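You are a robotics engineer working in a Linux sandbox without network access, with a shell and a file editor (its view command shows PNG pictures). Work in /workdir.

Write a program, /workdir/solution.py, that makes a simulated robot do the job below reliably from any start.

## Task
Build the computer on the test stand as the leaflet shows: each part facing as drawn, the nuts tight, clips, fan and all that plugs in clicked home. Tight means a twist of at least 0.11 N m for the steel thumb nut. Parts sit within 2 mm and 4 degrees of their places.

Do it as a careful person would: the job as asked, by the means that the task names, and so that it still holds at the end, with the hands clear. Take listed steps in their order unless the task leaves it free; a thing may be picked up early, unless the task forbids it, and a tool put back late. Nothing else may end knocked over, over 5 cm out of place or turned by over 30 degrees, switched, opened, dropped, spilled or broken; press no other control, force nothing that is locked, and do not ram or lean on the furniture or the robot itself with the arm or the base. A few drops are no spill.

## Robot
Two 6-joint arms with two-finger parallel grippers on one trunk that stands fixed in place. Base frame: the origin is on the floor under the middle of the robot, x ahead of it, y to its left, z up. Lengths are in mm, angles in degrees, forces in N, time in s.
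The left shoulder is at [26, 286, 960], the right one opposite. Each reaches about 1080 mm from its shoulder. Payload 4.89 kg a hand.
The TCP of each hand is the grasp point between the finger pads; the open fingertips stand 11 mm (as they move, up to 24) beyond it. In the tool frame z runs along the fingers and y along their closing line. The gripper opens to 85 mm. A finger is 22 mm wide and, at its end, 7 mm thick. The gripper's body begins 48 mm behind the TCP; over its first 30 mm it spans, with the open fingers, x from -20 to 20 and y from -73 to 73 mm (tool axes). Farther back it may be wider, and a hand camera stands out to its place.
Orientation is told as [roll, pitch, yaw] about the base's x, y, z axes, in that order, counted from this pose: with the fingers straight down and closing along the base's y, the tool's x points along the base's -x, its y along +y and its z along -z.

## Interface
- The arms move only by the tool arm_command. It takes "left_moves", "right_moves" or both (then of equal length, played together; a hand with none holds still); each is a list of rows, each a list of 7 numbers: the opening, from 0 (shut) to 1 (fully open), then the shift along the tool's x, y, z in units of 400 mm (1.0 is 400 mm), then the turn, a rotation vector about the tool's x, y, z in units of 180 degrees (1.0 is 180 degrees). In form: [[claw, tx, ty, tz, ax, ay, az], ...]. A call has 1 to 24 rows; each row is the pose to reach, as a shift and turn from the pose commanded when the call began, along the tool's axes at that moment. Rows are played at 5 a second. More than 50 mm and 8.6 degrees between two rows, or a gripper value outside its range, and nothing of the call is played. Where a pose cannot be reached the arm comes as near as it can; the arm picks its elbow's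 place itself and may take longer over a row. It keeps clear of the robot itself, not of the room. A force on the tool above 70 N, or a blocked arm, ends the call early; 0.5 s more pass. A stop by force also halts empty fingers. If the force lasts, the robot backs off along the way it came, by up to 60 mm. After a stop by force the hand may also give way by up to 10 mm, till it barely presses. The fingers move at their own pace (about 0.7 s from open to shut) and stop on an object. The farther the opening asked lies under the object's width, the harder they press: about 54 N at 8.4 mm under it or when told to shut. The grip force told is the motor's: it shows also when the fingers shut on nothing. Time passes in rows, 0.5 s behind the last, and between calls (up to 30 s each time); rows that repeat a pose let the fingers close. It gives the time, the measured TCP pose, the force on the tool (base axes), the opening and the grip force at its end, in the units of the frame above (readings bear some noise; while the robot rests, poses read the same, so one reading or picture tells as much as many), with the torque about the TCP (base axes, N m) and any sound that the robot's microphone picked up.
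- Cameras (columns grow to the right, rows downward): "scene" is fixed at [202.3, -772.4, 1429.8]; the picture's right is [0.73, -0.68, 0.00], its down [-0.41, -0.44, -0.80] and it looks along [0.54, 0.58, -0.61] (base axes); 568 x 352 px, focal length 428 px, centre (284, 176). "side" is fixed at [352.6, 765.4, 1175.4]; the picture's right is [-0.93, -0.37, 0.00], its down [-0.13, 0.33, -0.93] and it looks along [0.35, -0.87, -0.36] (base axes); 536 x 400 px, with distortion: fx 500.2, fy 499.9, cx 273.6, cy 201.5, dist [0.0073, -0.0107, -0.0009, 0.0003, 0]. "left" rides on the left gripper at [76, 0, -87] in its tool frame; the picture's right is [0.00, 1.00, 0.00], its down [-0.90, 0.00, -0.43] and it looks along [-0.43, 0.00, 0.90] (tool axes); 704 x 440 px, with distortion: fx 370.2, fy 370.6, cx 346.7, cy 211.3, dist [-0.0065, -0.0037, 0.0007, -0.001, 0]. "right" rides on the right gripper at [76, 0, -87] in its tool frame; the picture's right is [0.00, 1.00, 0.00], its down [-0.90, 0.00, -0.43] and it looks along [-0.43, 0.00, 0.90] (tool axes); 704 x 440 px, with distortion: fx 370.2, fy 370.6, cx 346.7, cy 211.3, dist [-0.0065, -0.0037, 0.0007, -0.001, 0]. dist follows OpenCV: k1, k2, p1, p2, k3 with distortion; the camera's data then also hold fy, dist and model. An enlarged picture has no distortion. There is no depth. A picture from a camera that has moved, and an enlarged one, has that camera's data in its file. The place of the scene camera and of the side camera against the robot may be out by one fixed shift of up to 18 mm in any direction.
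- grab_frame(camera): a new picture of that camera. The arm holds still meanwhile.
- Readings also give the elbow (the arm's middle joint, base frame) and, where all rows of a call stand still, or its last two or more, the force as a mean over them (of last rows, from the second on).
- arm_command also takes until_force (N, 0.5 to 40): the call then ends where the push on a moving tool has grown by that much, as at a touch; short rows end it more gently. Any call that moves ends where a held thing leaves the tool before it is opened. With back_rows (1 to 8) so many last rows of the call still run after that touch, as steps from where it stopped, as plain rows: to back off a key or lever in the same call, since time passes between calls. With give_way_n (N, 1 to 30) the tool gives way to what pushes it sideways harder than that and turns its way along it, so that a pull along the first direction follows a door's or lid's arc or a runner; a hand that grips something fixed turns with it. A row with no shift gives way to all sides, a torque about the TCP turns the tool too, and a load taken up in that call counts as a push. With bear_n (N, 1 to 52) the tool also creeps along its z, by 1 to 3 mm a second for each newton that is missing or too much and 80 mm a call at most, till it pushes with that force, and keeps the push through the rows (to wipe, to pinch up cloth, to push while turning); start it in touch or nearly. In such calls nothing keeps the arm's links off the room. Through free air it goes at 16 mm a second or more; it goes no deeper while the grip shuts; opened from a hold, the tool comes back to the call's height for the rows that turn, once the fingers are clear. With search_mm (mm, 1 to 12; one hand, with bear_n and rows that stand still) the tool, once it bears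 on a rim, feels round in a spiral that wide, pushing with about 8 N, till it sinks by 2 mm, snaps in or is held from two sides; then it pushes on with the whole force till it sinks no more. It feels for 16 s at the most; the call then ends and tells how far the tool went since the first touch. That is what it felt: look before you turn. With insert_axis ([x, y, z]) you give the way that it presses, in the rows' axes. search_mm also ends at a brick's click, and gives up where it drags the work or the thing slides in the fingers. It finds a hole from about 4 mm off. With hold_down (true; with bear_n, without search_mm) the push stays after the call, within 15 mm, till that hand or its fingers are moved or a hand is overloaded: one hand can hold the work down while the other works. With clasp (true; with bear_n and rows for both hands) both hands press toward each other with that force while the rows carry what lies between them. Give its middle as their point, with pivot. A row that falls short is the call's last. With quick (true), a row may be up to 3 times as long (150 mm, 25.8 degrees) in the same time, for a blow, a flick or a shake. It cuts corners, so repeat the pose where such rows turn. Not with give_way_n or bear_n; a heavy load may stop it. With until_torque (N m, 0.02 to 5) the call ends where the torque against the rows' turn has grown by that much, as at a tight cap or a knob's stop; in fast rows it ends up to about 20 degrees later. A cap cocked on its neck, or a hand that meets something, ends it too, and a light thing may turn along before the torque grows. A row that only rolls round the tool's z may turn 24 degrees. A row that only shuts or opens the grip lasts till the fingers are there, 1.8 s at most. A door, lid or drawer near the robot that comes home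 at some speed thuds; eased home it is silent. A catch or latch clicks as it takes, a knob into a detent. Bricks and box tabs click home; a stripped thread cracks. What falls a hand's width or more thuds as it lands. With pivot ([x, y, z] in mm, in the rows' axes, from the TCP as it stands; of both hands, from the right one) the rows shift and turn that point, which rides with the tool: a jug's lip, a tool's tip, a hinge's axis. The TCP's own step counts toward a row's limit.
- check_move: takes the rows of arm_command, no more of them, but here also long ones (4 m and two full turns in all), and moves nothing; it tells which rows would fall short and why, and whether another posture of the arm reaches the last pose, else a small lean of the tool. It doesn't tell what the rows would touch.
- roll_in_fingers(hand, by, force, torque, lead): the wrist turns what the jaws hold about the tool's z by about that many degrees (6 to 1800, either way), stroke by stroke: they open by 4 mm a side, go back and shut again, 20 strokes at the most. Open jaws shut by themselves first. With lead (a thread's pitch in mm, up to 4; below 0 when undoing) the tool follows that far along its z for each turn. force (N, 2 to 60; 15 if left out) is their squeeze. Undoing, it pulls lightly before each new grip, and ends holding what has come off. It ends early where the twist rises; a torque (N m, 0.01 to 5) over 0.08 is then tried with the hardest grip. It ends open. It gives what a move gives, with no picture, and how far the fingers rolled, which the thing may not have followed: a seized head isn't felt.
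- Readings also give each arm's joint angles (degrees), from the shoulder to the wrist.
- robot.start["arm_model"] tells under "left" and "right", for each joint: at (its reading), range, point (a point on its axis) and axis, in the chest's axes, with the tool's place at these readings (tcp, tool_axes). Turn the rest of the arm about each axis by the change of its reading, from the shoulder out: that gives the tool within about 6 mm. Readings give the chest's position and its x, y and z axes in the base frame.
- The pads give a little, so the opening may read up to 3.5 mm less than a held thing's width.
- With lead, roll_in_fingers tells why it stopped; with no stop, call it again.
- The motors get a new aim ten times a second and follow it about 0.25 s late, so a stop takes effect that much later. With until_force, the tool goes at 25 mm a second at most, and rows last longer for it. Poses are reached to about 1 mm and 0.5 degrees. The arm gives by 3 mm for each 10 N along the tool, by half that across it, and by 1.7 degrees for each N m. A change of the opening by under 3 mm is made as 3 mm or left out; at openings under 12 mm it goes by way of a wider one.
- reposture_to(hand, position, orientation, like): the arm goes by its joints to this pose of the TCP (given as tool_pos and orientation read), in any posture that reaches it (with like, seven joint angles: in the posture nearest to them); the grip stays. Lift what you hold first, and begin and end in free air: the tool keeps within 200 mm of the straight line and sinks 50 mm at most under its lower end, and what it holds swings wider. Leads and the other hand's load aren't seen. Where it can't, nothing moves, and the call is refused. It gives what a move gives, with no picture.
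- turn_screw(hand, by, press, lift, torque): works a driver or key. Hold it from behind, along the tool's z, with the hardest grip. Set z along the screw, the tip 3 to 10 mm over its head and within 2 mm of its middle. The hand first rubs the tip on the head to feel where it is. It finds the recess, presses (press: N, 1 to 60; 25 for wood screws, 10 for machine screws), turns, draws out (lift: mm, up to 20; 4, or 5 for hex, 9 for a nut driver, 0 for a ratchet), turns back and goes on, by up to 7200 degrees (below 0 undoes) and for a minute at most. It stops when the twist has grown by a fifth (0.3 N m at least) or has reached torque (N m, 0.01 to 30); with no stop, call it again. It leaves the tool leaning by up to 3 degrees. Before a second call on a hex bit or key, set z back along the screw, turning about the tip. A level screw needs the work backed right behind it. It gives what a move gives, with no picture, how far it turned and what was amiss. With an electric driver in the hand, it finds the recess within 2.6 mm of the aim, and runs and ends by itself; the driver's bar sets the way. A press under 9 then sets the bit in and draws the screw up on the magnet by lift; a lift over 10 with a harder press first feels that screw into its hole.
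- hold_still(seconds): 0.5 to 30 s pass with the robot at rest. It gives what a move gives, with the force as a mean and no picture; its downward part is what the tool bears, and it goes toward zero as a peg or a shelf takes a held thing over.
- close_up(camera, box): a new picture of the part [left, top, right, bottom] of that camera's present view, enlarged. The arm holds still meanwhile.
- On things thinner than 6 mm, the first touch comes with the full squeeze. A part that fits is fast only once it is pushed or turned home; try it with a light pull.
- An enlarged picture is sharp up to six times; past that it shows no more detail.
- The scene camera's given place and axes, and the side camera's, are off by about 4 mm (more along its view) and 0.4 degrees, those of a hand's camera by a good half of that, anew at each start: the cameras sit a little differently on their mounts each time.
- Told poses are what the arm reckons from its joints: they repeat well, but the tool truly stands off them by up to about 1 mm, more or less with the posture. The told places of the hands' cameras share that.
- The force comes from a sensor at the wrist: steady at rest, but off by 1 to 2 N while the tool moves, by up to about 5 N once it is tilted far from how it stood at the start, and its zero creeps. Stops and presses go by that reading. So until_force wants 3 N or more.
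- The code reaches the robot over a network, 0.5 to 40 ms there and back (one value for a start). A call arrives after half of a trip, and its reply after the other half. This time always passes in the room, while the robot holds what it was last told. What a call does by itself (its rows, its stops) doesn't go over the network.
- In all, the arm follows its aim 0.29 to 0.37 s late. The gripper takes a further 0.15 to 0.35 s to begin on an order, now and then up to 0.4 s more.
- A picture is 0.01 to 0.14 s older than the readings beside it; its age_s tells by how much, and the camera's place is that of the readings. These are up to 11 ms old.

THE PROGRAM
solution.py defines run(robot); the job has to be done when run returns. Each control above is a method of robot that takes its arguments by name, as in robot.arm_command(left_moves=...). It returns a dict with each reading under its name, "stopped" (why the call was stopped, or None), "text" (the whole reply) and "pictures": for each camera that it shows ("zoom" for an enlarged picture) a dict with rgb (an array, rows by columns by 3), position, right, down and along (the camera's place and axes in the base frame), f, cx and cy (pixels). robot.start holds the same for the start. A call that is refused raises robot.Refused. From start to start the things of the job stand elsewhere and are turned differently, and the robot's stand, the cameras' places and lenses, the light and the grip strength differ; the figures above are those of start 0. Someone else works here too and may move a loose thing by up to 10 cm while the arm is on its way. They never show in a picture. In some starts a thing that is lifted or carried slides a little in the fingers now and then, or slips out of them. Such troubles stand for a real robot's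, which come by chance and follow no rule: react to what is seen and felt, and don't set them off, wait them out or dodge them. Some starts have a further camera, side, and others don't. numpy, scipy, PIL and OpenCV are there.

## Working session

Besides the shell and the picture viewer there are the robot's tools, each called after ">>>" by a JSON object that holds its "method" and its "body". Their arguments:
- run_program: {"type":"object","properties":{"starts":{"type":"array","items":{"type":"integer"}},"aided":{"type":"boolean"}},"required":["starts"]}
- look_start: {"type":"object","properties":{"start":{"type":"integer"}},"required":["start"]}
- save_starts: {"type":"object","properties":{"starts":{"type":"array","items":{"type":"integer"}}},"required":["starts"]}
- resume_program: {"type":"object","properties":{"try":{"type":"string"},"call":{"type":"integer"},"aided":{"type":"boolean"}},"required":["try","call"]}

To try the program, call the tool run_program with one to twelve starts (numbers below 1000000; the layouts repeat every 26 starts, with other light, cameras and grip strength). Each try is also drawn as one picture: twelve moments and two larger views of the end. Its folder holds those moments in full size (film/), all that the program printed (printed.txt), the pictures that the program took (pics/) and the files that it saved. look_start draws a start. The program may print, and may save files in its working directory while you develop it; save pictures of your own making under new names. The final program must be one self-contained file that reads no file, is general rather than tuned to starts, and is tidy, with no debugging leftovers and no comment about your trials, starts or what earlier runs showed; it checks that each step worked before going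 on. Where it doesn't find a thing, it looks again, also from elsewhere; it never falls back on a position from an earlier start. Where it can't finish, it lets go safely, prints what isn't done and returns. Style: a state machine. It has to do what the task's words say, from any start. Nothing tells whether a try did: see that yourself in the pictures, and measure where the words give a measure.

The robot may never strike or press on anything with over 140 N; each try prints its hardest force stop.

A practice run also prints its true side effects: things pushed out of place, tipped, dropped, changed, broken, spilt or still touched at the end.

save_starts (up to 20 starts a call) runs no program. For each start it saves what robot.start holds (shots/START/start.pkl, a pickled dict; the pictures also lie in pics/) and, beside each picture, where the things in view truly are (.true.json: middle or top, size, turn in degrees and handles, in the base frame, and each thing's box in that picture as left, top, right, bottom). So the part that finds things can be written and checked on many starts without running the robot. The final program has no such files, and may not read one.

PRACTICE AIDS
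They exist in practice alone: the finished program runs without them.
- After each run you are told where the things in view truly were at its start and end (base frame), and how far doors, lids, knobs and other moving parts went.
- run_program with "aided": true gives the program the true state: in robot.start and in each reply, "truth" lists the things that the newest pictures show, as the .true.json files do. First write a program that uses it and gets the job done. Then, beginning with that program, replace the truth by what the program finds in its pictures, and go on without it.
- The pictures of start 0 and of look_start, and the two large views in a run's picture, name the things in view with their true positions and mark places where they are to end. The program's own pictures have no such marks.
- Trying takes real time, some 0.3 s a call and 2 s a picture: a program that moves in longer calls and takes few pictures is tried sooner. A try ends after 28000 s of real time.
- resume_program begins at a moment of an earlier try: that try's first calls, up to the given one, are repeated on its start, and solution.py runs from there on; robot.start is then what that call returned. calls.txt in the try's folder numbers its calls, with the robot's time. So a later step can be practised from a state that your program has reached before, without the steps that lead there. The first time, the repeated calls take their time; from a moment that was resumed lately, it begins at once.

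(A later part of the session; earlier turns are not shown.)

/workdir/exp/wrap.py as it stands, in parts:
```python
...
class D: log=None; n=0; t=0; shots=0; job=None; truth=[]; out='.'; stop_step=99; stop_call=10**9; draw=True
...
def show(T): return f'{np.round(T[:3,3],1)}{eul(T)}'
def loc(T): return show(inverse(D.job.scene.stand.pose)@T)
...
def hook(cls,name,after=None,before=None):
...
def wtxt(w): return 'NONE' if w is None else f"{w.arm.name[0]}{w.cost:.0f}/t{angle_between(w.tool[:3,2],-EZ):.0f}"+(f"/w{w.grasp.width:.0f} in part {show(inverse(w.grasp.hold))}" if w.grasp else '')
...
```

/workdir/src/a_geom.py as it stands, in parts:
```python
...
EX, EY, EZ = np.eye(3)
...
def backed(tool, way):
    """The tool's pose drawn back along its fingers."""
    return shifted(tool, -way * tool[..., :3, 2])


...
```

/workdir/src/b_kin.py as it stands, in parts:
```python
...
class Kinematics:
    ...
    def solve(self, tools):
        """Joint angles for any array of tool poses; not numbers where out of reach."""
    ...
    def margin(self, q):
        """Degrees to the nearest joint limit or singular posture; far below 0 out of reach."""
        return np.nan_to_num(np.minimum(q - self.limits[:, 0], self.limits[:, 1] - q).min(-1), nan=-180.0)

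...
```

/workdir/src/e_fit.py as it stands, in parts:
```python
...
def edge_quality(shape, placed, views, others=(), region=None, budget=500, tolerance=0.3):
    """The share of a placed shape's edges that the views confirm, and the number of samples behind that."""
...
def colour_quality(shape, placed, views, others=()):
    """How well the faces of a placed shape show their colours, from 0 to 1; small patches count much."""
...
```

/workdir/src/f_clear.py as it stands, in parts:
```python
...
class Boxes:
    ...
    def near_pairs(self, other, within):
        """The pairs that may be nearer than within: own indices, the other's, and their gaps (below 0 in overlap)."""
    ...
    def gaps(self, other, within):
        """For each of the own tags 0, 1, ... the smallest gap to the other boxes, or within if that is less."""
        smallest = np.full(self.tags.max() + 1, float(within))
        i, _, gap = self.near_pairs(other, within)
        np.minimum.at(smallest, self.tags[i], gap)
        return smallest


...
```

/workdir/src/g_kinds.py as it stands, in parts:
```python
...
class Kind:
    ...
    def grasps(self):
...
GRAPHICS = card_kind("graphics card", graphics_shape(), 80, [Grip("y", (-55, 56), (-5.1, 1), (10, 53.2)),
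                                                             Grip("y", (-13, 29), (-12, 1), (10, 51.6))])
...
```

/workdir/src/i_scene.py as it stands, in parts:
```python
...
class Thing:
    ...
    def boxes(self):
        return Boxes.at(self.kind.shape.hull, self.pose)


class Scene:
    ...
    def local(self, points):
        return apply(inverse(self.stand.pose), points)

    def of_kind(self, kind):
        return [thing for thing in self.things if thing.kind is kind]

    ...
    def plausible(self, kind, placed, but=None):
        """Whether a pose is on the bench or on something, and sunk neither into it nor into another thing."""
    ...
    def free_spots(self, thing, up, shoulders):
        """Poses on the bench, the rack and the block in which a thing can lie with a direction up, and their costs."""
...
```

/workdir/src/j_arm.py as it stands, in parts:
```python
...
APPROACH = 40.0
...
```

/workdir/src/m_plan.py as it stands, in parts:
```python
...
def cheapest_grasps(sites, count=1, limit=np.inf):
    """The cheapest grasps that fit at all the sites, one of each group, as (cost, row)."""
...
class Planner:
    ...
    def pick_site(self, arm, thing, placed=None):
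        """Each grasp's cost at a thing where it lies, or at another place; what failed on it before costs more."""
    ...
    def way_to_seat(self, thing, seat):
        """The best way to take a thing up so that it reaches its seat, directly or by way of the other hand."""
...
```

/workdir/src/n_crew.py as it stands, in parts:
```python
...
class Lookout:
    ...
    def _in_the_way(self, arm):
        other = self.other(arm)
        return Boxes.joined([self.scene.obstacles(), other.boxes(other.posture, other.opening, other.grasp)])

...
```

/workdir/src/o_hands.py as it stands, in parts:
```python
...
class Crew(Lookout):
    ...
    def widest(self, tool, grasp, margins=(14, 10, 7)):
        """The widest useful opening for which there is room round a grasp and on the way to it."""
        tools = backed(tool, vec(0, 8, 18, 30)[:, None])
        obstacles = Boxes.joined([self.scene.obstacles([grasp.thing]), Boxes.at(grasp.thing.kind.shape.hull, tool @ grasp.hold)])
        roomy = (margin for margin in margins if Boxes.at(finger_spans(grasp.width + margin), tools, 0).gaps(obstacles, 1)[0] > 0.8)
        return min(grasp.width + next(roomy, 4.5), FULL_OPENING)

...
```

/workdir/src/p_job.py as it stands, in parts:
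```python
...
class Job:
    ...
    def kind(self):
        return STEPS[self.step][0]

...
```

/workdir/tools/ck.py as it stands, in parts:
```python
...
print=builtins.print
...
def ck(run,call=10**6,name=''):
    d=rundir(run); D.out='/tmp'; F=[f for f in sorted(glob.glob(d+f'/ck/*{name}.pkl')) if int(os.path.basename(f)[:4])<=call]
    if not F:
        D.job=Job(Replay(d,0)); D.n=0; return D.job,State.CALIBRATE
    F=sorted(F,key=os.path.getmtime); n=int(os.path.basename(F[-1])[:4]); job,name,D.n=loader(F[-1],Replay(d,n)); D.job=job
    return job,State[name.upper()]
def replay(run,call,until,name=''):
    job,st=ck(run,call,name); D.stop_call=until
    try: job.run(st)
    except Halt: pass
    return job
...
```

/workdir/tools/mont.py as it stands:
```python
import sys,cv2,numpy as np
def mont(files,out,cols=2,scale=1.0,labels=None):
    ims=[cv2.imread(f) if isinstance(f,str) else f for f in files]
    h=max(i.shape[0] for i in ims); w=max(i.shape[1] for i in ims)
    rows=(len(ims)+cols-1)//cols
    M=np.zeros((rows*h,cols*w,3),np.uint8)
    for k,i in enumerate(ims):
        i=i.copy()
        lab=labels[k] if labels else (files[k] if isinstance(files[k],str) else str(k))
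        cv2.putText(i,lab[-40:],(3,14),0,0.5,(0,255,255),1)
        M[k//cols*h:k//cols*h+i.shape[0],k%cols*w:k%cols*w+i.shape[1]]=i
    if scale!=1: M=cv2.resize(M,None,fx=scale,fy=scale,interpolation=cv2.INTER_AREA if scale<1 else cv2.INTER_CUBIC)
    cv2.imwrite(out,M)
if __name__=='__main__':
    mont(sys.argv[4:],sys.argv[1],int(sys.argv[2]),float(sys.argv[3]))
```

```bash
cd /workdir && tools/lg 030_start13 425 470 170; echo ...;  tools/lg 030_start13 594 690 150 | grep -v "register\|settle" | head -70
```

```text
[433]   stroke 14 {'until_torque': 0.12} True short 27 op 16.0
[435]   stroke 1 {'until_torque': 0.3} True short 25 op 15.5
[437] CHECK thumb nut step 2 t=1064 cpu=25 
[438]   register [-0.6 -0.1 -0. ] [0.  0.1 0.1]
[438]   seat error [ 0.3 -0.5  0.9]
[438] >> thumb nut fitted
[438] CHOOSE  step 3 t=1064 cpu=25 
[438] LOCATE thumb nut step 3 t=1064 cpu=25 
[444]   relocate thumb nut True 0.82 [  83.6 -209.2   -0.5][ 0.2 -0.8 90.1] moved [-0.1  0.   0.1] err 
[444]   way_to_seat r11/t1/w16 in part [-0.   0.  27.1][180.   0. 180.] 0.2s
[444] PICK thumb nut step 3 t=1079 cpu=26 
[446]   pregrasp [ 0.  -0.3  0.6] open 30.0
[448]   feel {'until_force': 6} False [0.1 0.1 0.2] F [ 0.6 -0.6 -0.4]
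[449]   grips True 16.0 16.0
[450]   grips True 16.0 16.0
[450] INSERT thumb nut step 3 t=1091 cpu=26 r3/t0/w16 in part [-0.   0.  27.1][180.   0. 180.]
[451] STOP stopped in row 4 (right hand): the held thing left the tool; the commanded pose is now the measured one
[451] >> insert: the right arm was stopped: stopped in row 4 (right hand): the held thing left the tool; the commanded pose is now the measured one
[452] SEARCH  step 3 t=1094 cpu=26 
[456]   discovered [('thumb nut', 0.77, [84, -210, 5])] missing []
[456] CHOOSE  step 3 t=1101 cpu=26 
[456] LOCATE thumb nut step 3 t=1101 cpu=26 
[460]   relocate thumb nut True 0.80 [  83.6 -209.6   -0.5][ 0.3 -0.4 90. ] moved [ 0.1  0.1 -0.5] err 
[460]   way_to_seat r11/t1/w16 in part [-0.   0.  27.1][180.   0.   0.] 0.2s
[460] PICK thumb nut step 3 t=1108 cpu=27 
[462]   pregrasp [-0.3 -0.4  0.8] open 30.0
[465]   feel {'until_force': 6} False [ 0.4 -0.4 -0.5] F [ 0.2  0.1 -1.1]
[466]   grips True 15.5 16.0
[467]   grips True 15.5 16.0
[467] INSERT thumb nut step 3 t=1120 cpu=27 r3/t0/w16 in part [-0.   0.  27.1][180.   0.   0.]
...
[599]   relocate processor True 0.83 [-124.4 -199.3   13.4][ 0.4  0.6 74.4] moved [ 0.  -0.3  0.7] err 
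[599]   way_to_seat r12/t10/w38 in part [ 0.  -1.6 25.5][180.  10. -90.] 0.4s
[599] PICK processor step 5 t=1489 cpu=31 
[603]   pregrasp [-0.2  0.7 -0.5] open 51.5
[605]   feel {'until_force': 6} False [-0.2 -0.  -0.3] F [-0.6 -0.6 -1. ]
[606] STOP stopped in row 1 (right hand): the force on the tool passed its limit at 70 N (the readings are from after the stop); the commanded pose is
[606] >> pick: the right arm was stopped: stopped in row 1 (right hand): the force on the tool passed its limit at 70 N (the readings are from after t
[608] CHOOSE processor step 5 t=1512 cpu=31 
[608] LOCATE processor step 5 t=1512 cpu=31 
[613]   relocate processor True 0.89 [-124.8 -198.5   13. ][-0.   1.  72.9] moved [ 0.9  0.3 -0.4] err 
[613]   way_to_seat r13/t11/w38 in part [ 1.6  0.  25.5][180. -10. 180.] 0.1s
[613] PICK processor step 5 t=1526 cpu=31 
[617]   pregrasp [-0.4  0.4  0.1] open 51.5
[620]   feel {'until_force': 6} False [ 0.4 -0.3  0.2] F [-0.5 -0.6 -0.8]
[621]   grips True 32.8 37.5
[622]   grips True 32.8 37.5
[622] INSERT processor step 5 t=1548 cpu=31 r4/t10/w38 in part [ 1.6  0.  25.5][180. -10. 180.]
[629]   held 2 0.98 change in tool [0.8 0.2 1.2] [-0.2  0.1 -0.7]
[631]   feel {'until_force': 4.0} True [-0.7 -0.4  3.5] F [-0.7 -0.9  0.4]
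[634] CHECK processor step 5 t=1574 cpu=32 
[635]   seat error [0.2 0.2 2.1]
[635] >> processor fitted
[635] CHOOSE  step 6 t=1574 cpu=32 
[635] LOCATE storage stick step 6 t=1574 cpu=32 
[639]   relocate storage stick True 0.80 [ 196.9 -197.5    0.1][  0.4  -0.2 -19.7] moved [-0.7  0.3  1.8] err 
[639]   relocate graphics card True 0.75 [ 217.2 -189.6   12.9][ 85.7  -3.8 142. ] moved [-0.5  0.4  0.9] err 
[639] LOCATE graphics card step 6 t=1582 cpu=33 
[643]   relocate graphics card True 0.77 [ 217.2 -189.6   12.9][ 85.4  -3.7 142.1] moved [0.1 0.  0.1] err 
[643]   way_aside NONE 1.0s
[643] LOCATE storage stick step 6 t=1590 cpu=34 
[647]   relocate storage stick True 0.79 [ 197.1 -197.4   -0.1][  0.5  -0.2 -19.6] moved [ 0.  -0.2 -0.3] err 
[647] LOCATE graphics card step 6 t=1599 cpu=34 
[651]   relocate graphics card True 0.75 [ 217.4 -189.5   12.5][ 85.4  -3.7 142.1] moved [ 0.1 -0.2 -0.3] err 
[651]   way_aside NONE 0.5s
[651] LOCATE storage stick step 6 t=1607 cpu=35 
[655]   relocate storage stick True 0.80 [ 196.9 -197.1   -0.5][  0.2   0.2 -19.5] moved [ 0.3  0.2 -0.4] err 
[655] LOCATE graphics card step 6 t=1615 cpu=35 
[659]   relocate graphics card True 0.76 [ 217.3 -189.8   13.2][ 85.6  -3.6 142.1] moved [-0.3  0.1  0.6] err 
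[659]   way_aside NONE 0.4s
[659] LOCATE storage stick step 6 t=1623 cpu=36 
[663]   relocate storage stick True 0.78 [ 197.  -197.3   -0.2][  0.5  -0.2 -19.6] moved [-0.2 -0.1  0.3] err 
[663] LOCATE graphics card step 6 t=1632 cpu=37 
[667]   relocate graphics card True 0.76 [ 217.3 -189.3   12. ][ 85.   -3.6 142.1] moved [ 0.5 -0.  -1. ] err 
[667]   way_aside NONE 0.4s
[667] LOCATE storage stick step 6 t=1640 cpu=37 
[671]   relocate storage stick True 0.80 [ 197.1 -197.1   -0.5][  0.4   0.  -19.6] moved [ 0.2 -0.1 -0.3] err 
[671] LOCATE graphics card step 6 t=1648 cpu=38 
[675]   relocate graphics card True 0.76 [ 217.4 -189.6   12.6][ 85.4  -3.7 142.1] moved [-0.3 -0.1  0.5] err 
[675]   way_aside NONE 0.4s
[675] LOCATE storage stick step 6 t=1656 cpu=38 
[679]   relocate storage stick True 0.75 [ 197.4 -197.5    0.4][  0.4  -0.6 -19.8] moved [-0.4 -0.3  0.8] err 
[679] LOCATE graphics card step 6 t=1665 cpu=39 
[683]   relocate graphics card True 0.76 [ 217.4 -189.4   12.5][ 85.4  -3.8 142.2] moved [ 0.1  0.1 -0.1] err 
[683]   way_aside NONE 0.4s
[683] LOCATE storage stick step 6 t=1673 cpu=40 
[687]   relocate storage stick True 0.76 [ 196.9 -197.2   -0.8][  0.3   0.2 -19.5] moved [ 0.3  0.4 -1.2] err 
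[687] >> locate: no hand gets at the storage stick
[687] FINISH graphics card step 6 t=1682 cpu=40 
[687] >> not done: storage stick, cooler, cooler clip, cooler clip, fan, memory module, memory module, power module, network card, graphics card, diag
```

```bash
cd /workdir && tools/lg 030_start1 92 160 130 | grep -v "register" | head -50; tools/lg 030_start3 120 140 150; tools/lg 030_start6 100 150 130
```

```text
[93]   relocate coin cell True 0.59 [232.6 -65.4  11.1][ 1.8 -2.   0.7] moved [-0.7  2.2  1.3] err 
[93] CHOOSE coin cell step 0 t=189 cpu=21 
[93] LOCATE graphics card step 0 t=189 cpu=21 
[97]   relocate graphics card True 0.42 [ 123.4 -136.3    9.1][73.6 -0.3 88.3] moved [ 0.1  0.  -0.1] err 
[97]   way_aside r9/t16/w57 in part [ 8.  16.  28.7][ -90.    0. -180.] 0.7s
[97] PICK graphics card step 0 t=196 cpu=22 
[99]   pregrasp [-0.7  0.2 -0.2] open 71.4
[102]   feel {'until_force': 6} False [ 0.3 -0.8 -0.8] F [-0.1 -0.4  0.3]
[103]   grips False 30.8 57.4
[105] >> pick: the fingers did not shut on the part as planned
[107] CHOOSE graphics card step 0 t=220 cpu=22 
[107] LOCATE graphics card step 0 t=220 cpu=22 
[111]   relocate graphics card True 0.42 [ 124.1 -136.1    8.6][71.9  0.6 89.9] moved [ 1.2 -0.6  0.4] err 
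[111]   way_aside r12/t21/w57 in part [16.2 17.2 28.7][-90.  -0. 170.] 0.2s
[111] PICK graphics card step 0 t=226 cpu=24 
[113]   pregrasp [-0.2  0.3 -0.1] open 71.4
[115]   feel {'until_force': 6} False [-0.5  0.2  0.3] F [ 0.2 -0.3  0.2]
[116]   grips False 49.1 57.4
[118] >> pick: the fingers did not shut on the part as planned
[120] CHOOSE graphics card step 0 t=247 cpu=24 
[120] LOCATE graphics card step 0 t=247 cpu=24 
[124]   relocate graphics card True 0.42 [ 124.5 -136.2    7.2][65.   1.1 90. ] moved [-0.   0.4  2. ] err 
[124]   way_aside r15/t27/w57 in part [ 3.3 18.7 28.7][ 90.   0. -10.] 0.1s
[124] PICK graphics card step 0 t=253 cpu=25 
[126]   pregrasp [-0.9 -0.3  1.7] open 71.4
[130]   feel {'until_force': 6} False [-0.2 -0.5 -0.1] F [ 0.  -0.7  0. ]
[131]   grips False 51.1 57.4
[133] >> pick: the fingers did not shut on the part as planned
[135] CHOOSE graphics card step 0 t=278 cpu=25 
[135] LOCATE graphics card step 0 t=278 cpu=25 
[140]   relocate graphics card True 0.61 [ 126.1 -136.4    4.6][53.9  0.4 90. ] moved [-0.2  0.5  2.7] err 
[140]   way_aside NONE 0.1s
[140] LOCATE power module step 0 t=289 cpu=26 
[144]   relocate power module True 0.53 [ 221.2 -173.1    7. ][-152.6  -86.8  100.1] moved [0.1 0.2 0.6] err 
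[144]   way_aside r8/t7/w52 in part [19.1  0.  10.4][ -0.  80. 180.] 0.5s
[144] PICK power module step 0 t=298 cpu=27 
[146]   pregrasp [-0.1  1.  -0.5] open 66.2
[148]   feel {'until_force': 6} False [-0.6  0.7  0.3] F [-0.1  0.   0.6]
[149]   grips True 52.0 52.2
[150]   grips True 52.0 52.2
[150] PUT_DOWN power module step 0 t=310 cpu=27 r9/t10/w52 in part [19.1  0.  10.4][ -0.  80. 180.]
[152]   feel {'until_force': 4.0} True [-0.7  0.5  9. ] F [0.2 0.6 1.4]
[155] CHOOSE power module step 0 t=321 cpu=27 
[155] LOCATE graphics card step 0 t=321 cpu=27 
[159]   relocate graphics card True 0.60 [ 126.  -135.9    4.7][54.4  0.1 89.5] moved [ 0.2  0.  -0.2] err 
[159]   way_aside NONE 0.1s
[159] >> locate: no hand gets at the graphics card
[159] CHOOSE  step 0 t=329 cpu=28 
[159] LOCATE graphics card step 0 t=329 cpu=28 
[120]   feel {'until_force': 6} False [-0.   0.6 -0.1] F [-0.2  0.6  0.4]
[121]   grips True 44.0 43.5
[122]   grips True 44.0 43.5
[122] PUT_DOWN network card step 0 t=238 cpu=17 r7/t10/w44 in part [-5.8 18.5 21.8][90.  0. 10.]
[124]   feel {'until_force': 4.0} True [ 0.7 -0.6 12. ] F [-0.8  0.9  0.6]
[127] CHOOSE network card step 0 t=250 cpu=17 
[127] LOCATE mainboard step 0 t=250 cpu=17 
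[129] >> locate: the right arm fell short
[129] CHOOSE mainboard step 0 t=257 cpu=17 
[129] LOCATE mainboard step 0 t=257 cpu=17 
[133]   relocate mainboard True 0.56 [-381.3   17.6   13.4][  6.9  -0.  -89.8] moved [ 0.4  0.5 -0.1] err 
[133]   way_to_seat l14/t27/w22 in part [25.  -5.6 27.9][180.  20. -90.] 0.3s
[133] PICK mainboard step 0 t=266 cpu=17 
[133] >> pick: there is no clear way for the left arm
[133] CHOOSE mainboard step 0 t=266 cpu=17 
[133] LOCATE mainboard step 0 t=266 cpu=17 
[137]   relocate mainboard True 0.57 [-381.4   17.7   13.3][  6.9  -0.  -89.8] moved [ 0.1  0.1 -0. ] err 
[137]   way_to_seat l14/t27/w22 in part [25.  -5.6 27.9][180. -20.  90.] 0.0s
[137] PICK mainboard step 0 t=273 cpu=18 
[137] >> pick: there is no clear way for the left arm
[137] CHOOSE mainboard step 0 t=273 cpu=18 
[137] LOCATE mainboard step 0 t=273 cpu=18 
[100]   relocate diagnostic card True 0.60 [72.6 41.8 12.8][ 90.2   3.3 -89.3] moved [-0.4  0.8  0.7] err 
[100]   way_aside r9/t3/w40 in part [ 0.  19.1 19.8][90.  0. -0.] 0.7s
[100] PICK diagnostic card step 0 t=190 cpu=14 
[102]   pregrasp [-0.2  0.1 -0.5] open 53.5
[104]   feel {'until_force': 6} False [ 0.3 -0.5 -0.7] F [-0.3 -0.4  0.4]
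[105]   grips True 40.0 39.5
[106]   grips True 40.0 39.5
[106] PUT_DOWN diagnostic card step 0 t=203 cpu=14 r7/t0/w40 in part [ 0.  19.1 19.8][90.  0. -0.]
[108]   feel {'until_force': 4.0} True [ 0.3 -0.3  5.5] F [-1.1 -0.3  1. ]
[111] CHOOSE diagnostic card step 0 t=214 cpu=14 
[111] LOCATE thumb nut step 0 t=214 cpu=14 
[115]   relocate thumb nut True 0.70 [ 54.6 -50.3   6. ][-0.1  1.8 90.9] moved [-2.7  1.   3.1] err 
[115]   way_aside r8/t2/w16 in part [-0.   0.  27.1][180.   0. 180.] 0.1s
[115] PICK thumb nut step 0 t=221 cpu=15 
[117]   pregrasp [-0.3 -0.1  0.4] open 30.0
[120]   feel {'until_force': 6} False [ 0.1  0.2 -0.4] F [-0.5 -0.1  0.5]
[121]   grips True 15.7 16.0
[122]   grips True 15.7 16.0
[122] PUT_DOWN thumb nut step 0 t=234 cpu=15 r6/t0/w16 in part [-0.   0.  27.1][180.   0. 180.]
[124]   feel {'until_force': 4.0} True [-0.2 -0.7  8.1] F [-0.8 -0.3  0.7]
[127] CHOOSE thumb nut step 0 t=245 cpu=15 
[127] LOCATE thumb nut step 0 t=245 cpu=15 
[131]   relocate thumb nut True 0.42 [-80.   20.    8.3][-62.6 -83.8  21.7] moved [-0.6 -5.2  3.2] err 
[131]   way_aside NONE 0.9s
[131] >> locate: no hand gets at the thumb nut
[131] CHOOSE  step 0 t=252 cpu=16 
[131] LOCATE thumb nut step 0 t=252 cpu=16 
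[135]   relocate thumb nut True 0.42 [-89.2  19.7   8.6][149.9 -83.5  92.6] moved [ 0.8  3.1 -0.5] err 
[135]   way_aside r14/t11/w10 in part [ -9.4 -25.8   5. ][ 90.   0. 160.] 0.4s
[135] PICK thumb nut step 0 t=262 cpu=17 
[138]   pregrasp [ 1.  -0.6  0. ] open 24.0
[141]   feel {'until_force': 6} False [-0.2  0.6 -0.3] F [-0.8  0.2  0.2]
[142]   grips False 15.9 10.0
[144] >> pick: the fingers did not shut on the part as planned
[146] CHOOSE thumb nut step 0 t=286 cpu=17 
[146] LOCATE thumb nut step 0 t=286 cpu=17 
[150]   relocate thumb nut True 0.42 [-78.9  21.7   8.4][-68.1 -82.2  16.2] moved [ 1.6 -4.9  0.6] err 
[150]   way_aside r17/t10/w10 in part [-21.6  18.2   5. ][90.  0. 50.] 1.2s
[150] PICK thumb nut step 0 t=294 cpu=19 
```

```bash
cd /workdir && python tools/mont.py v/a.png 2 0.55 runs/030_start13/o/0643*graph* $(ls runs/030_start1/o/*loc_graph* | head -1) $(ls runs/030_start1/o/*pre_graph* | head -1) $(ls runs/030_start4/o/*loc_power* | head -1) $(ls runs/030_start6/o/01[23]*loc_thumb* | head -2) $(ls runs/030_start6/o/014*pre_thumb* | head -1)
```

```text
ls: cannot access 'runs/030_start6/o/014*pre_thumb*': No such file or directory
```

View /workdir/v/a.png

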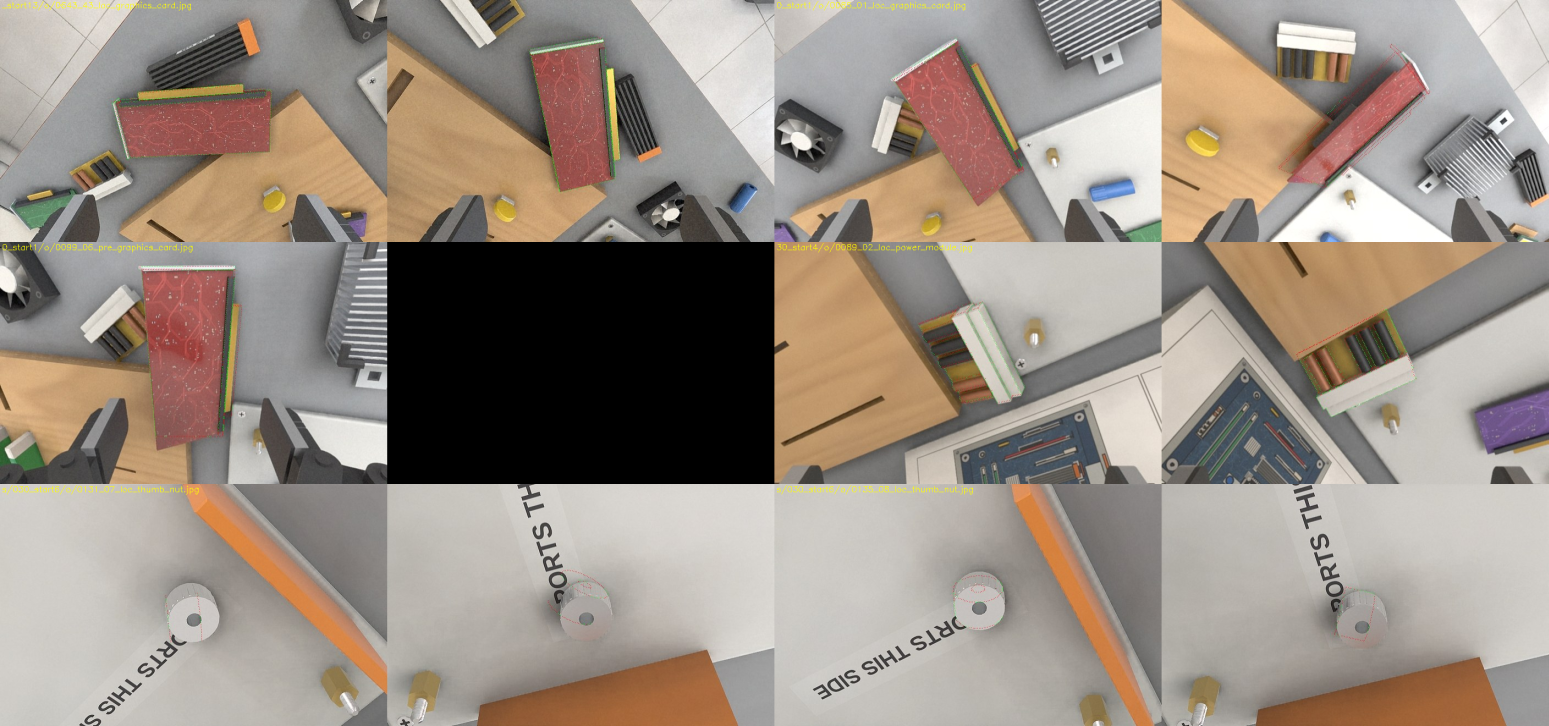

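```bash
cd /workdir && tools/lg 030_start12 81 228 210 | grep -v "register\|pregrasp\|grips True\|feel\|CHOOSE" | cut -c1-900| head -70;  grep discovered runs/030_start12/log.txt | cut -c400-1200 | head -3
```

```text
[81]   discovered [('mainboard', 0.54, [-284, 7, 30]), ('rack', 0.8, [276, -7, 8]), ('block', 0.83, [-286, -159, 7]), ('graphics card', 0.59, [457, -6, 8]), ('network card', 0.65, [-12, -13, 9]), ('diagnostic c
[81]   discovered [('thumb nut', 0.41, [-316, -254, 12])] missing []
[81]   discovered [] missing []
[85]   relocate coin cell True 0.57 [233.3 -65.3  10.8][  -1.7    1.8 -179.1] moved [-0.9  2.4  1. ] err 
[90]   relocate thumb nut True 0.42 [-316.1 -245.3   10. ][112.4 -75.2 -20.8] moved [ 3.5  0.2 -2.1] err 
[90]   relocate thumb nut True 0.82 [-331.4 -252.2    1. ][ 0.2 -2.1 76.5] moved [-0.6  0.3  1.7] err 
[90] LOCATE thumb nut step 0 t=176 cpu=17 
[95]   relocate thumb nut True 0.56 [ 62.3 -32.5   7.5][ 1.   0.8 92.3] moved [-1.2  0.   2.7] err 
[95]   way_aside r8/t1/w16 in part [-0.   0.  25.7][180.   0. 180.] 0.4s
[95] PICK thumb nut step 0 t=189 cpu=18 
[101] PUT_DOWN thumb nut step 0 t=203 cpu=18 r8/t0/w16 in part [-0.   0.  25.7][180.   0. 180.]
[107] LOCATE thumb nut step 0 t=217 cpu=18 
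[111]   relocate thumb nut True 0.56 [-80.3 -62.9   6.7][ -2.9   5.7 104. ] moved [-0.5 -1.5  2.2] err 
[111]   way_aside r9/t5/w16 in part [-1.4  0.  27.3][180.  10. 180.] 0.2s
[111] PICK thumb nut step 0 t=226 cpu=18 
[117] PUT_DOWN thumb nut step 0 t=238 cpu=18 r8/t10/w16 in part [-1.4  0.  27.3][180.  10. 180.]
[123] LOCATE network card step 0 t=252 cpu=18 
[128]   relocate network card True 0.61 [  1.3 -31.3  12.6][  90.2    6.6 -139.3] moved [-1.1  0.5  0.6] err 
[128]   way_aside r8/t3/w44 in part [-5.8 18.5 21.8][90.  0. 10.] 0.7s
[128] PICK network card step 0 t=262 cpu=19 
[134] STOP stopped in row 7 (right hand): the held thing left the tool; the commanded pose is now the measured one
[134] >> pick: the right arm was stopped: stopped in row 7 (right hand): the held thing left the tool; the commanded pose is now the measured one
[135] SEARCH  step 0 t=278 cpu=20 
[139]   discovered [('network card', 0.74, [-13, -22, 10])] missing []
[139] LOCATE network card step 0 t=287 cpu=20 
[143]   relocate network card True 0.51 [ -2.7 -40.7  13.9][  90.     7.2 -146.6] moved [0.1 0.4 1. ] err 
[143]   way_aside r8/t3/w44 in part [-5.6 17.1 21.8][90.  0. 10.] 0.1s
[143] PICK network card step 0 t=293 cpu=21 
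[149] PUT_DOWN network card step 0 t=308 cpu=21 r8/t10/w44 in part [-5.6 17.1 21.8][90.  0. 10.]
[155] LOCATE cooler clip step 0 t=324 cpu=21 
[159]   relocate cooler clip True 0.87 [-80.5  97.5  12.6][ -90.4  -77.  -128.8] moved [-2.  -0.9  3.5] err 
[159]   way_aside r10/t20/w13 in part [-21.9   0.   24.5][180.  70. 180.] 0.6s
[159] PICK cooler clip step 0 t=332 cpu=22 
[167] PUT_DOWN cooler clip step 0 t=350 cpu=23 r9/t20/w13 in part [-21.9   0.   24.5][180.  70. 180.]
[172] LOCATE mainboard step 0 t=362 cpu=23 
[178]   relocate mainboard True 0.55 [-283.9    6.6   16.8][-0.1  0.1 -5.5] moved [-0.1 -0.3 -0.6] err 
[178]   way_to_seat l11/t20/w22 in part [ 25.  -16.8  27.8][180.  20. -90.] 0.3s
[178] PICK mainboard step 0 t=378 cpu=25 
[186] INSERT mainboard step 0 t=393 cpu=25 l4/t20/w22 in part [ 25.  -16.8  27.8][180.  20. -90.]
[193]   held 3 0.56 change in tool [0.  0.2 0.4] [-0.1 -0.3 -0.3]
[200] CHECK mainboard step 0 t=419 cpu=26 
[201]   seat error [0.3 0.6 0.3]
[201] >> mainboard fitted
[201] SEARCH  step 1 t=419 cpu=26 
[205]   discovered [('board rest', 0.78, [-283, 6, 6])] missing []
[205] LOCATE thumb nut step 1 t=427 cpu=26 
[209]   relocate thumb nut True 0.42 [-207.1 -140.7   13.3][ 4.9 -2.9 89.4] moved [-1.7  1.  -1.9] err 
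[209]   way_to_seat l12/t6/w16 in part [-2.5  0.  27.1][180.   0. 180.] 0.3s
[209] PICK thumb nut step 1 t=433 cpu=27 
[215] INSERT thumb nut step 1 t=448 cpu=27 l3/t0/w16 in part [-2.5  0.  27.1][180.   0. 180.]
[220]   held 2 0.75 change in tool [ 1.3  0.  -1.8] [-0.3 -3.3  0. ]
[223]   touch at [ 0.1 -0.1  5.6] F [0.6 0.6 0.9]
[224]     at [0.  0.  5.6] [-0.3 -0.3 -0.1] F [-0.9  1.2  6.4]
[225]     at [0.  0.  5.6] [-0.3 -0.3 -0.1] F [0.7 0.7 0.5]
[225]   left 5.6 F [0.7 0.7 0.5]
[225] >> insert: the thumb nut stands 5.6 mm over its seat
[226]   way_over NONE 0.1s
[226] >> carry: there is no free spot for the thumb nut
[227]   way_over NONE 0.2s
[227] >> carry: there is no free spot for the thumb nut
[228]   way_over NONE 0.2s
[228] >> carry: there is no free spot for the thumb nut
, 0.51, [295, 176, 5]), ('storage stick', 0.62, [237, -201, 5]), ('processor', 0.51, [-133, -148, 16]), ('cooler clip', 0.83, [-417, -136, 7]), ('cooler clip', 0.54, [-68, 89, 9]), ('coin cell', 0.38, [235, -65, 25]), ('beeper', 0.84, [-167, -216, 6]), ('thumb nut', 0.72, [62, -31, 10]), ('thumb nut', 0.69, [-331, -252, 4]), ('thumb nut', 0.67, [-82, -62, 9]), ('thumb nut', 0.25, [-99, 34, 14])] missing []
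```

```bash
cd /workdir && export OMP_NUM_THREADS=1 && cat > /tmp/t2.py <<'E'
exec(open('/workdir/tools/ck.py').read())
def a(r,x,kind,start,views,others,reach,thorough=False):
    print('  refine',kind.name,loc(start),'->',round(r[0],2),loc(r[1]),D.job.scene.plausible(kind,r[1],D.job.thing),[(round(edge_quality(kind.shape,r[1],[v],others,budget=200,tolerance=.5)[0],2),round(colour_quality(kind.shape,r[1],[v],others),2)) for v in views])
hook(globals(),'refine',a)
import sys
replay(sys.argv[1],int(sys.argv[2]),int(sys.argv[3]))
E
python /tmp/t2.py 030_start6 127 131 2>&1 | cut -c1-220; python /tmp/t2.py 030_start12 85 90 2>&1 | cut -c1-220;  python /tmp/t2.py 030_start12 205 209 2>&1 | cut -c1-220; python /tmp/t2.py 030_start1 93 97 2>&1 | cut -c1-220
```

```text
[127] LOCATE thumb nut step 0 t=0 cpu=0 
  refine thumb nut [-89.   24.5   0.4][ 0.8 -6.9 90.6] -> 0.37 [-85.7  26.7  -0.1][-1.7 -5.4 89.4] True [(0.84, 0.77), (0.27, 0.55)]
  refine thumb nut [-79.5  20.3   8. ][-46.2 -90.    0. ] -> 0.42 [-80.   20.1   8.4][-60.9 -84.4  20.9] True [(0.58, 0.94), (0.44, 0.81)]
  refine thumb nut [-84.5  19.9   8. ][-85.1 -90.    0. ] -> 0.31 [-87.1  19.2   9.9][-177.2  -84.4   96.2] True [(0.4, 0.77), (0.39, 0.77)]
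  refine thumb nut [-74.9  30.9   8. ][ 90.1 -90.    0. ] -> 0.1 [-75.6  24.9   3.3][ -1.  -49.7  96.2] True [(0.17, 0.64), (0.14, 0.66)]
  refine thumb nut [-97.2  23.5   8. ][148.4 -90.    0. ] -> 0.23 [-94.7  24.1   7.3][ 55.6 -80.  103.9] True [(0.32, 0.94), (0.29, 0.69)]
  refine thumb nut [-80.   20.1   8.4][-60.9 -84.4  20.9] -> 0.37 [-80.   20.    8.3][-62.6 -83.8  21.7] True [(0.49, 0.86), (0.42, 0.81)]
  refine thumb nut [-87.1  19.2   9.9][-177.2  -84.4   96.2] -> 0.25 [-87.1  19.   10.4][-141.3  -83.    61.6] True [(0.43, 0.77), (0.23, 0.75)]
[131]   relocate thumb nut True 0.42 [-80.   20.    8.3][-62.6 -83.8  21.7] moved [-0.6 -5.2  3.2] err 
[131]   way_aside NONE 1.1s
locate: no hand gets at the thumb nut
[131] RECOVER  step 0 t=252 cpu=2 
[85] CHOOSE coin cell step 0 t=0 cpu=0 
  refine thumb nut [-315.6 -248.9   10.7][  4.6 -78.7  82.3] -> 0.29 [-316.1 -245.3   10. ][112.4 -75.2 -20.8] True [(0.48, 0.96), (0.22, 0.95)]
  refine thumb nut [-330.8 -252.8    2.9][ 0.   0.  89.9] -> 0.83 [-331.4 -252.2    1. ][ 0.1 -1.8 91.9] False [(0.98, 0.86), (0.92, 0.86)]
  refine thumb nut [-331.8 -252.8    2.9][ 0.   0.  89.9] -> 0.82 [-331.5 -252.2    1. ][ 0.2 -1.7 89.4] False [(0.98, 0.87), (0.93, 0.86)]
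  refine thumb nut [-332.3 -262.4   10.9][-133.9  -90.     0. ] -> 0.18 [-331.1 -264.4   18.2][ 83.4 -88.8 160.5] True [(0.13, 0.72), (0.34, 0.78)]
  refine thumb nut [-330.2 -247.1   10.9][ 70.5 -90.    0. ] -> 0.45 [-330.  -247.5    4.6][-13.9 -75.2  85.3] False [(0.53, 0.89), (0.5, 0.88)]
  refine thumb nut [-331.1 -264.4   18.2][ 83.4 -88.8 160.5] -> 0.13 [-330.7 -264.8   19.7][-92.3 -88.3 -25.3] True [(0.08, 0.72), (0.29, 0.78)]
  refine thumb nut [-331.4 -252.2    1. ][ 0.1 -1.8 91.9] -> 0.82 [-331.4 -252.1    1. ][-0.  -2.1 90.1] False [(0.98, 0.86), (0.91, 0.86)]
[90]   relocate thumb nut True 0.42 [-316.1 -245.3   10. ][112.4 -75.2 -20.8] moved [ 3.5  0.2 -2.1] err 
  refine thumb nut [-330.9 -251.9   -0.7][-3.   1.9 83.2] -> 0.82 [-331.4 -252.2    1. ][ 0.2 -2.1 76.5] False [(0.99, 0.87), (0.89, 0.86)]
[90]   relocate thumb nut True 0.82 [-331.4 -252.2    1. ][ 0.2 -2.1 76.5] moved [-0.6  0.3  1.7] err 
[90] CHOOSE thumb nut step 0 t=176 cpu=1 
[205] LOCATE thumb nut step 1 t=0 cpu=0 
  refine thumb nut [-205.6 -139.2   15.2][  -0.2    0.1 -120.1] -> 0.32 [-207.2 -140.7   13.4][  -6.1   -0.5 -121.4] True [(0.5, 0.57), (0.58, 0.59)]
  refine thumb nut [-207.3 -138.5   23.1][109.4 -90.    0. ] -> 0.19 [-207.1 -136.5   25.3][-157.5  -74.9  -82.6] True [(0.27, 0.7), (0.32, 0.61)]
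  refine thumb nut [-203.9 -141.6   23.1][-17.1 -90.    0. ] -> 0.19 [-201.1 -142.4   22.3][-178.5  -77.9  177.5] True [(0.29, 0.63), (0.35, 0.54)]
  refine thumb nut [-205.6 -140.2   15.2][ 0.   0.  89.9] -> 0.33 [-206.9 -140.9   13.3][ 3.2 -1.1 89.4] True [(0.54, 0.58), (0.59, 0.6)]
  refine thumb nut [-203.6 -124.8   23.1][-172.8  -90.     0. ] -> 0.02 [-200.  -128.5   22.5][-171.6  -83.5   -4.1] True [(0.04, 0.66), (0.05, 0.13)]
  refine thumb nut [-206.9 -140.9   13.3][ 3.2 -1.1 89.4] -> 0.32 [-207.1 -140.7   13.3][ 4.9 -2.9 89.4] True [(0.51, 0.58), (0.58, 0.6)]
  refine thumb nut [-207.1 -136.5   25.3][-157.5  -74.9  -82.6] -> 0.18 [-207.6 -136.5   25.1][-141.6  -72.8  -97.1] True [(0.24, 0.69), (0.3, 0.62)]
[209]   relocate thumb nut True 0.42 [-207.1 -140.7   13.3][ 4.9 -2.9 89.4] moved [-1.7  1.  -1.9] err 
[209]   way_to_seat l12/t6/w16 in part [-2.5  0.  27.1][180.   0. 180.] 0.5s
[209] PICK thumb nut step 1 t=433 cpu=1 
[93] LOCATE graphics card step 0 t=0 cpu=0 
  refine graphics card [ 123.5 -136.4    8.5][72.4 -0.  88.2] -> 0.36 [ 123.4 -136.3    9.1][73.6 -0.3 88.3] True [(0.68, 0.9), (0.23, 0.56)]
  refine graphics card [ 121.5 -137.3   12. ][90.  0. 90.] -> 0.36 [ 123.4 -136.3    9. ][73.   0.1 88.3] True [(0.66, 0.9), (0.23, 0.56)]
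  refine graphics card [ 121.5 -114.7   12. ][90.  -0.  92.7] -> 0.18 [ 124.1 -113.5    9.5][74.5 -0.1 88.3] True [(0.41, 0.61), (0.18, 0.5)]
  refine graphics card [ 162.7 -120.6    0. ][  0.    0.  -85.5] -> 0.12 [ 164.1 -117.7   -1.5][  1.4   6.2 -88.2] False [(0.22, 0.37), (0.24, 0.7)]
  refine graphics card [ 162.7 -142.6    0. ][  0.    0.  -85.5] -> 0.13 [ 165.4 -133.7   -2. ][  2.8   5.7 -88.2] False [(0.23, 0.37), (0.25, 0.73)]
  refine graphics card [ 123.4 -136.3    9. ][73.   0.1 88.3] -> 0.36 [ 123.4 -136.3    9. ][73.  -0.2 88.3] True [(0.67, 0.9), (0.23, 0.56)]
  refine graphics card [ 124.1 -113.5    9.5][74.5 -0.1 88.3] -> 0.18 [ 124.1 -113.9    9.2][73.7 -0.3 88.4] True [(0.41, 0.62), (0.18, 0.49)]
[97]   relocate graphics card True 0.42 [ 123.4 -136.3    9.1][73.6 -0.3 88.3] moved [ 0.1  0.  -0.1] err 
[97]   way_aside r9/t16/w57 in part [ 8.  16.  28.7][ -90.    0. -180.] 0.6s
[97] PICK graphics card step 0 t=196 cpu=2 
```

```bash
cd /workdir && export OMP_NUM_THREADS=1 && cat > /tmp/t3.py <<'E'
exec(open('/workdir/tools/ck.py').read())
job,st=ck('030_start13',643); P=job.crew.planner; sc=job.scene
g=sc.of_kind(GRAPHICS)[0]
for a in job.arms:
    site=P.pick_site(a,g); r=cheapest_grasps([site],10); print(a.name,[(round(c,1),show(site.grasps.tools[k])) for c,k in r])
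print('spots',len(sc.free_spots(g,EY,[a.kinematics.base for a in job.arms])[0]))
print([(t.kind.name,np.round(sc.local(t.centre)).tolist()) for t in sc.things if t.seat is None])
job,st=ck('030_start3',133); P=job.crew.planner; sc=job.scene
w=P.way_to_seat(job.thing,job.seat); print(wtxt(w)); a=w.arm
goal=backed(w.tool,APPROACH); q=a.kinematics.solve(np.array([a.aim,goal,w.tool])); print(q,a.kinematics.margin(q))
ob=job.crew._in_the_way(a); op=job.crew.widest(w.tool,w.grasp); print(op,a.boxes(q,op).gaps(ob,30))
i,j,gp=a.boxes(q[1],op).near_pairs(ob,3); print([(x,np.round(sc.local(ob.centres[y])),round(z,1)) for x,y,z in zip(i,j,gp) if z<3])
print([ (x.name,x.posture) for x in job.arms])
E
python /tmp/t3.py; sed -n 125,131p runs/030_start3/calls.txt | cut -c1-200
```

```text
left []
right [(np.float64(10.6), '[29.5 17.3 28.7][-90.  -0. 170.]'), (np.float64(10.7), '[29.5 17.3 28.7][ 90.   0. -10.]'), (np.float64(10.9), '[22.6 18.5 28.7][-90.  -0. 170.]'), (np.float64(11.0), '[22.6 18.5 28.7][ 90.   0. -10.]'), (np.float64(11.2), '[16.5 18.5 28.7][-90.  -0. 170.]'), (np.float64(11.3), '[16.5 18.5 28.7][ 90.   0. -10.]'), (np.float64(11.4), '[37.5 16.7 28.7][-90.  -0. 170.]'), (np.float64(11.5), '[34.  16.  28.7][ -90.    0. -180.]'), (np.float64(11.5), '[34.  16.  28.7][90.  0. -0.]'), (np.float64(11.5), '[37.5 16.7 28.7][ 90.   0. -10.]')]
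spots 600
[('test stand', [0.0, -0.0, 28.0]), ('leaflet', [-0.0, 205.0, 130.0]), ('rack', [275.0, -8.0, 7.0]), ('block', [-273.0, -151.0, 6.0]), ('graphics card', [236.0, -167.0, 11.0]), ('network card', [422.0, -200.0, 6.0]), ('diagnostic card', [221.0, 8.0, 20.0]), ('cooler', [-15.0, -153.0, 20.0]), ('fan', [84.0, -153.0, 7.0]), ('memory module', [370.0, 26.0, 23.0]), ('memory module', [333.0, 26.0, 23.0]), ('power module', [347.0, -184.0, 4.0]), ('storage stick', [197.0, -197.0, 5.0]), ('cooler clip', [27.0, -219.0, 6.0]), ('cooler clip', [-201.0, -138.0, 18.0]), ('coin cell', [234.0, -66.0, 23.0]), ('beeper', [-410.0, -194.0, 5.0]), ('pedestal', [-125.0, -199.0, 6.0]), ('board rest', [-292.0, 11.0, 6.0])]
[133]   way_to_seat l14/t27/w22 in part [25.  -5.6 27.9][180. -20.  90.] 0.3s
l14/t27/w22 in part [25.  -5.6 27.9][180. -20.  90.]
[[  7.7  49.7  49.6 101.6 101.3  37.3]
 [ -8.1  52.6  64.5 113.1  63.4  81.2]
 [ -6.7  55.4  65.1 117.2  63.3  82.7]] [39.6 51.4 51.3]
26.599999999999998 [30.  -8.5  1.7]
[(np.int64(1), array([-970.,   70.,  210.]), np.float64(-8.5)), (np.int64(2), array([-970.,   70.,  210.]), np.float64(-6.5))]
[('left', array([  7.7,  49.7,  49.6, 101.6, 101.3,  37.3])), ('right', array([-20.1, -21.3, 101.4,  92.8,  90. ,   0.3]))]
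125 245.9 s arm_command
126 247.8 s arm_command
127 250.0 s arm_command
128 255.4 s arm_command
129 257.0 s arm_command
130 261.7 s arm_command
131 261.7 s close_up
```

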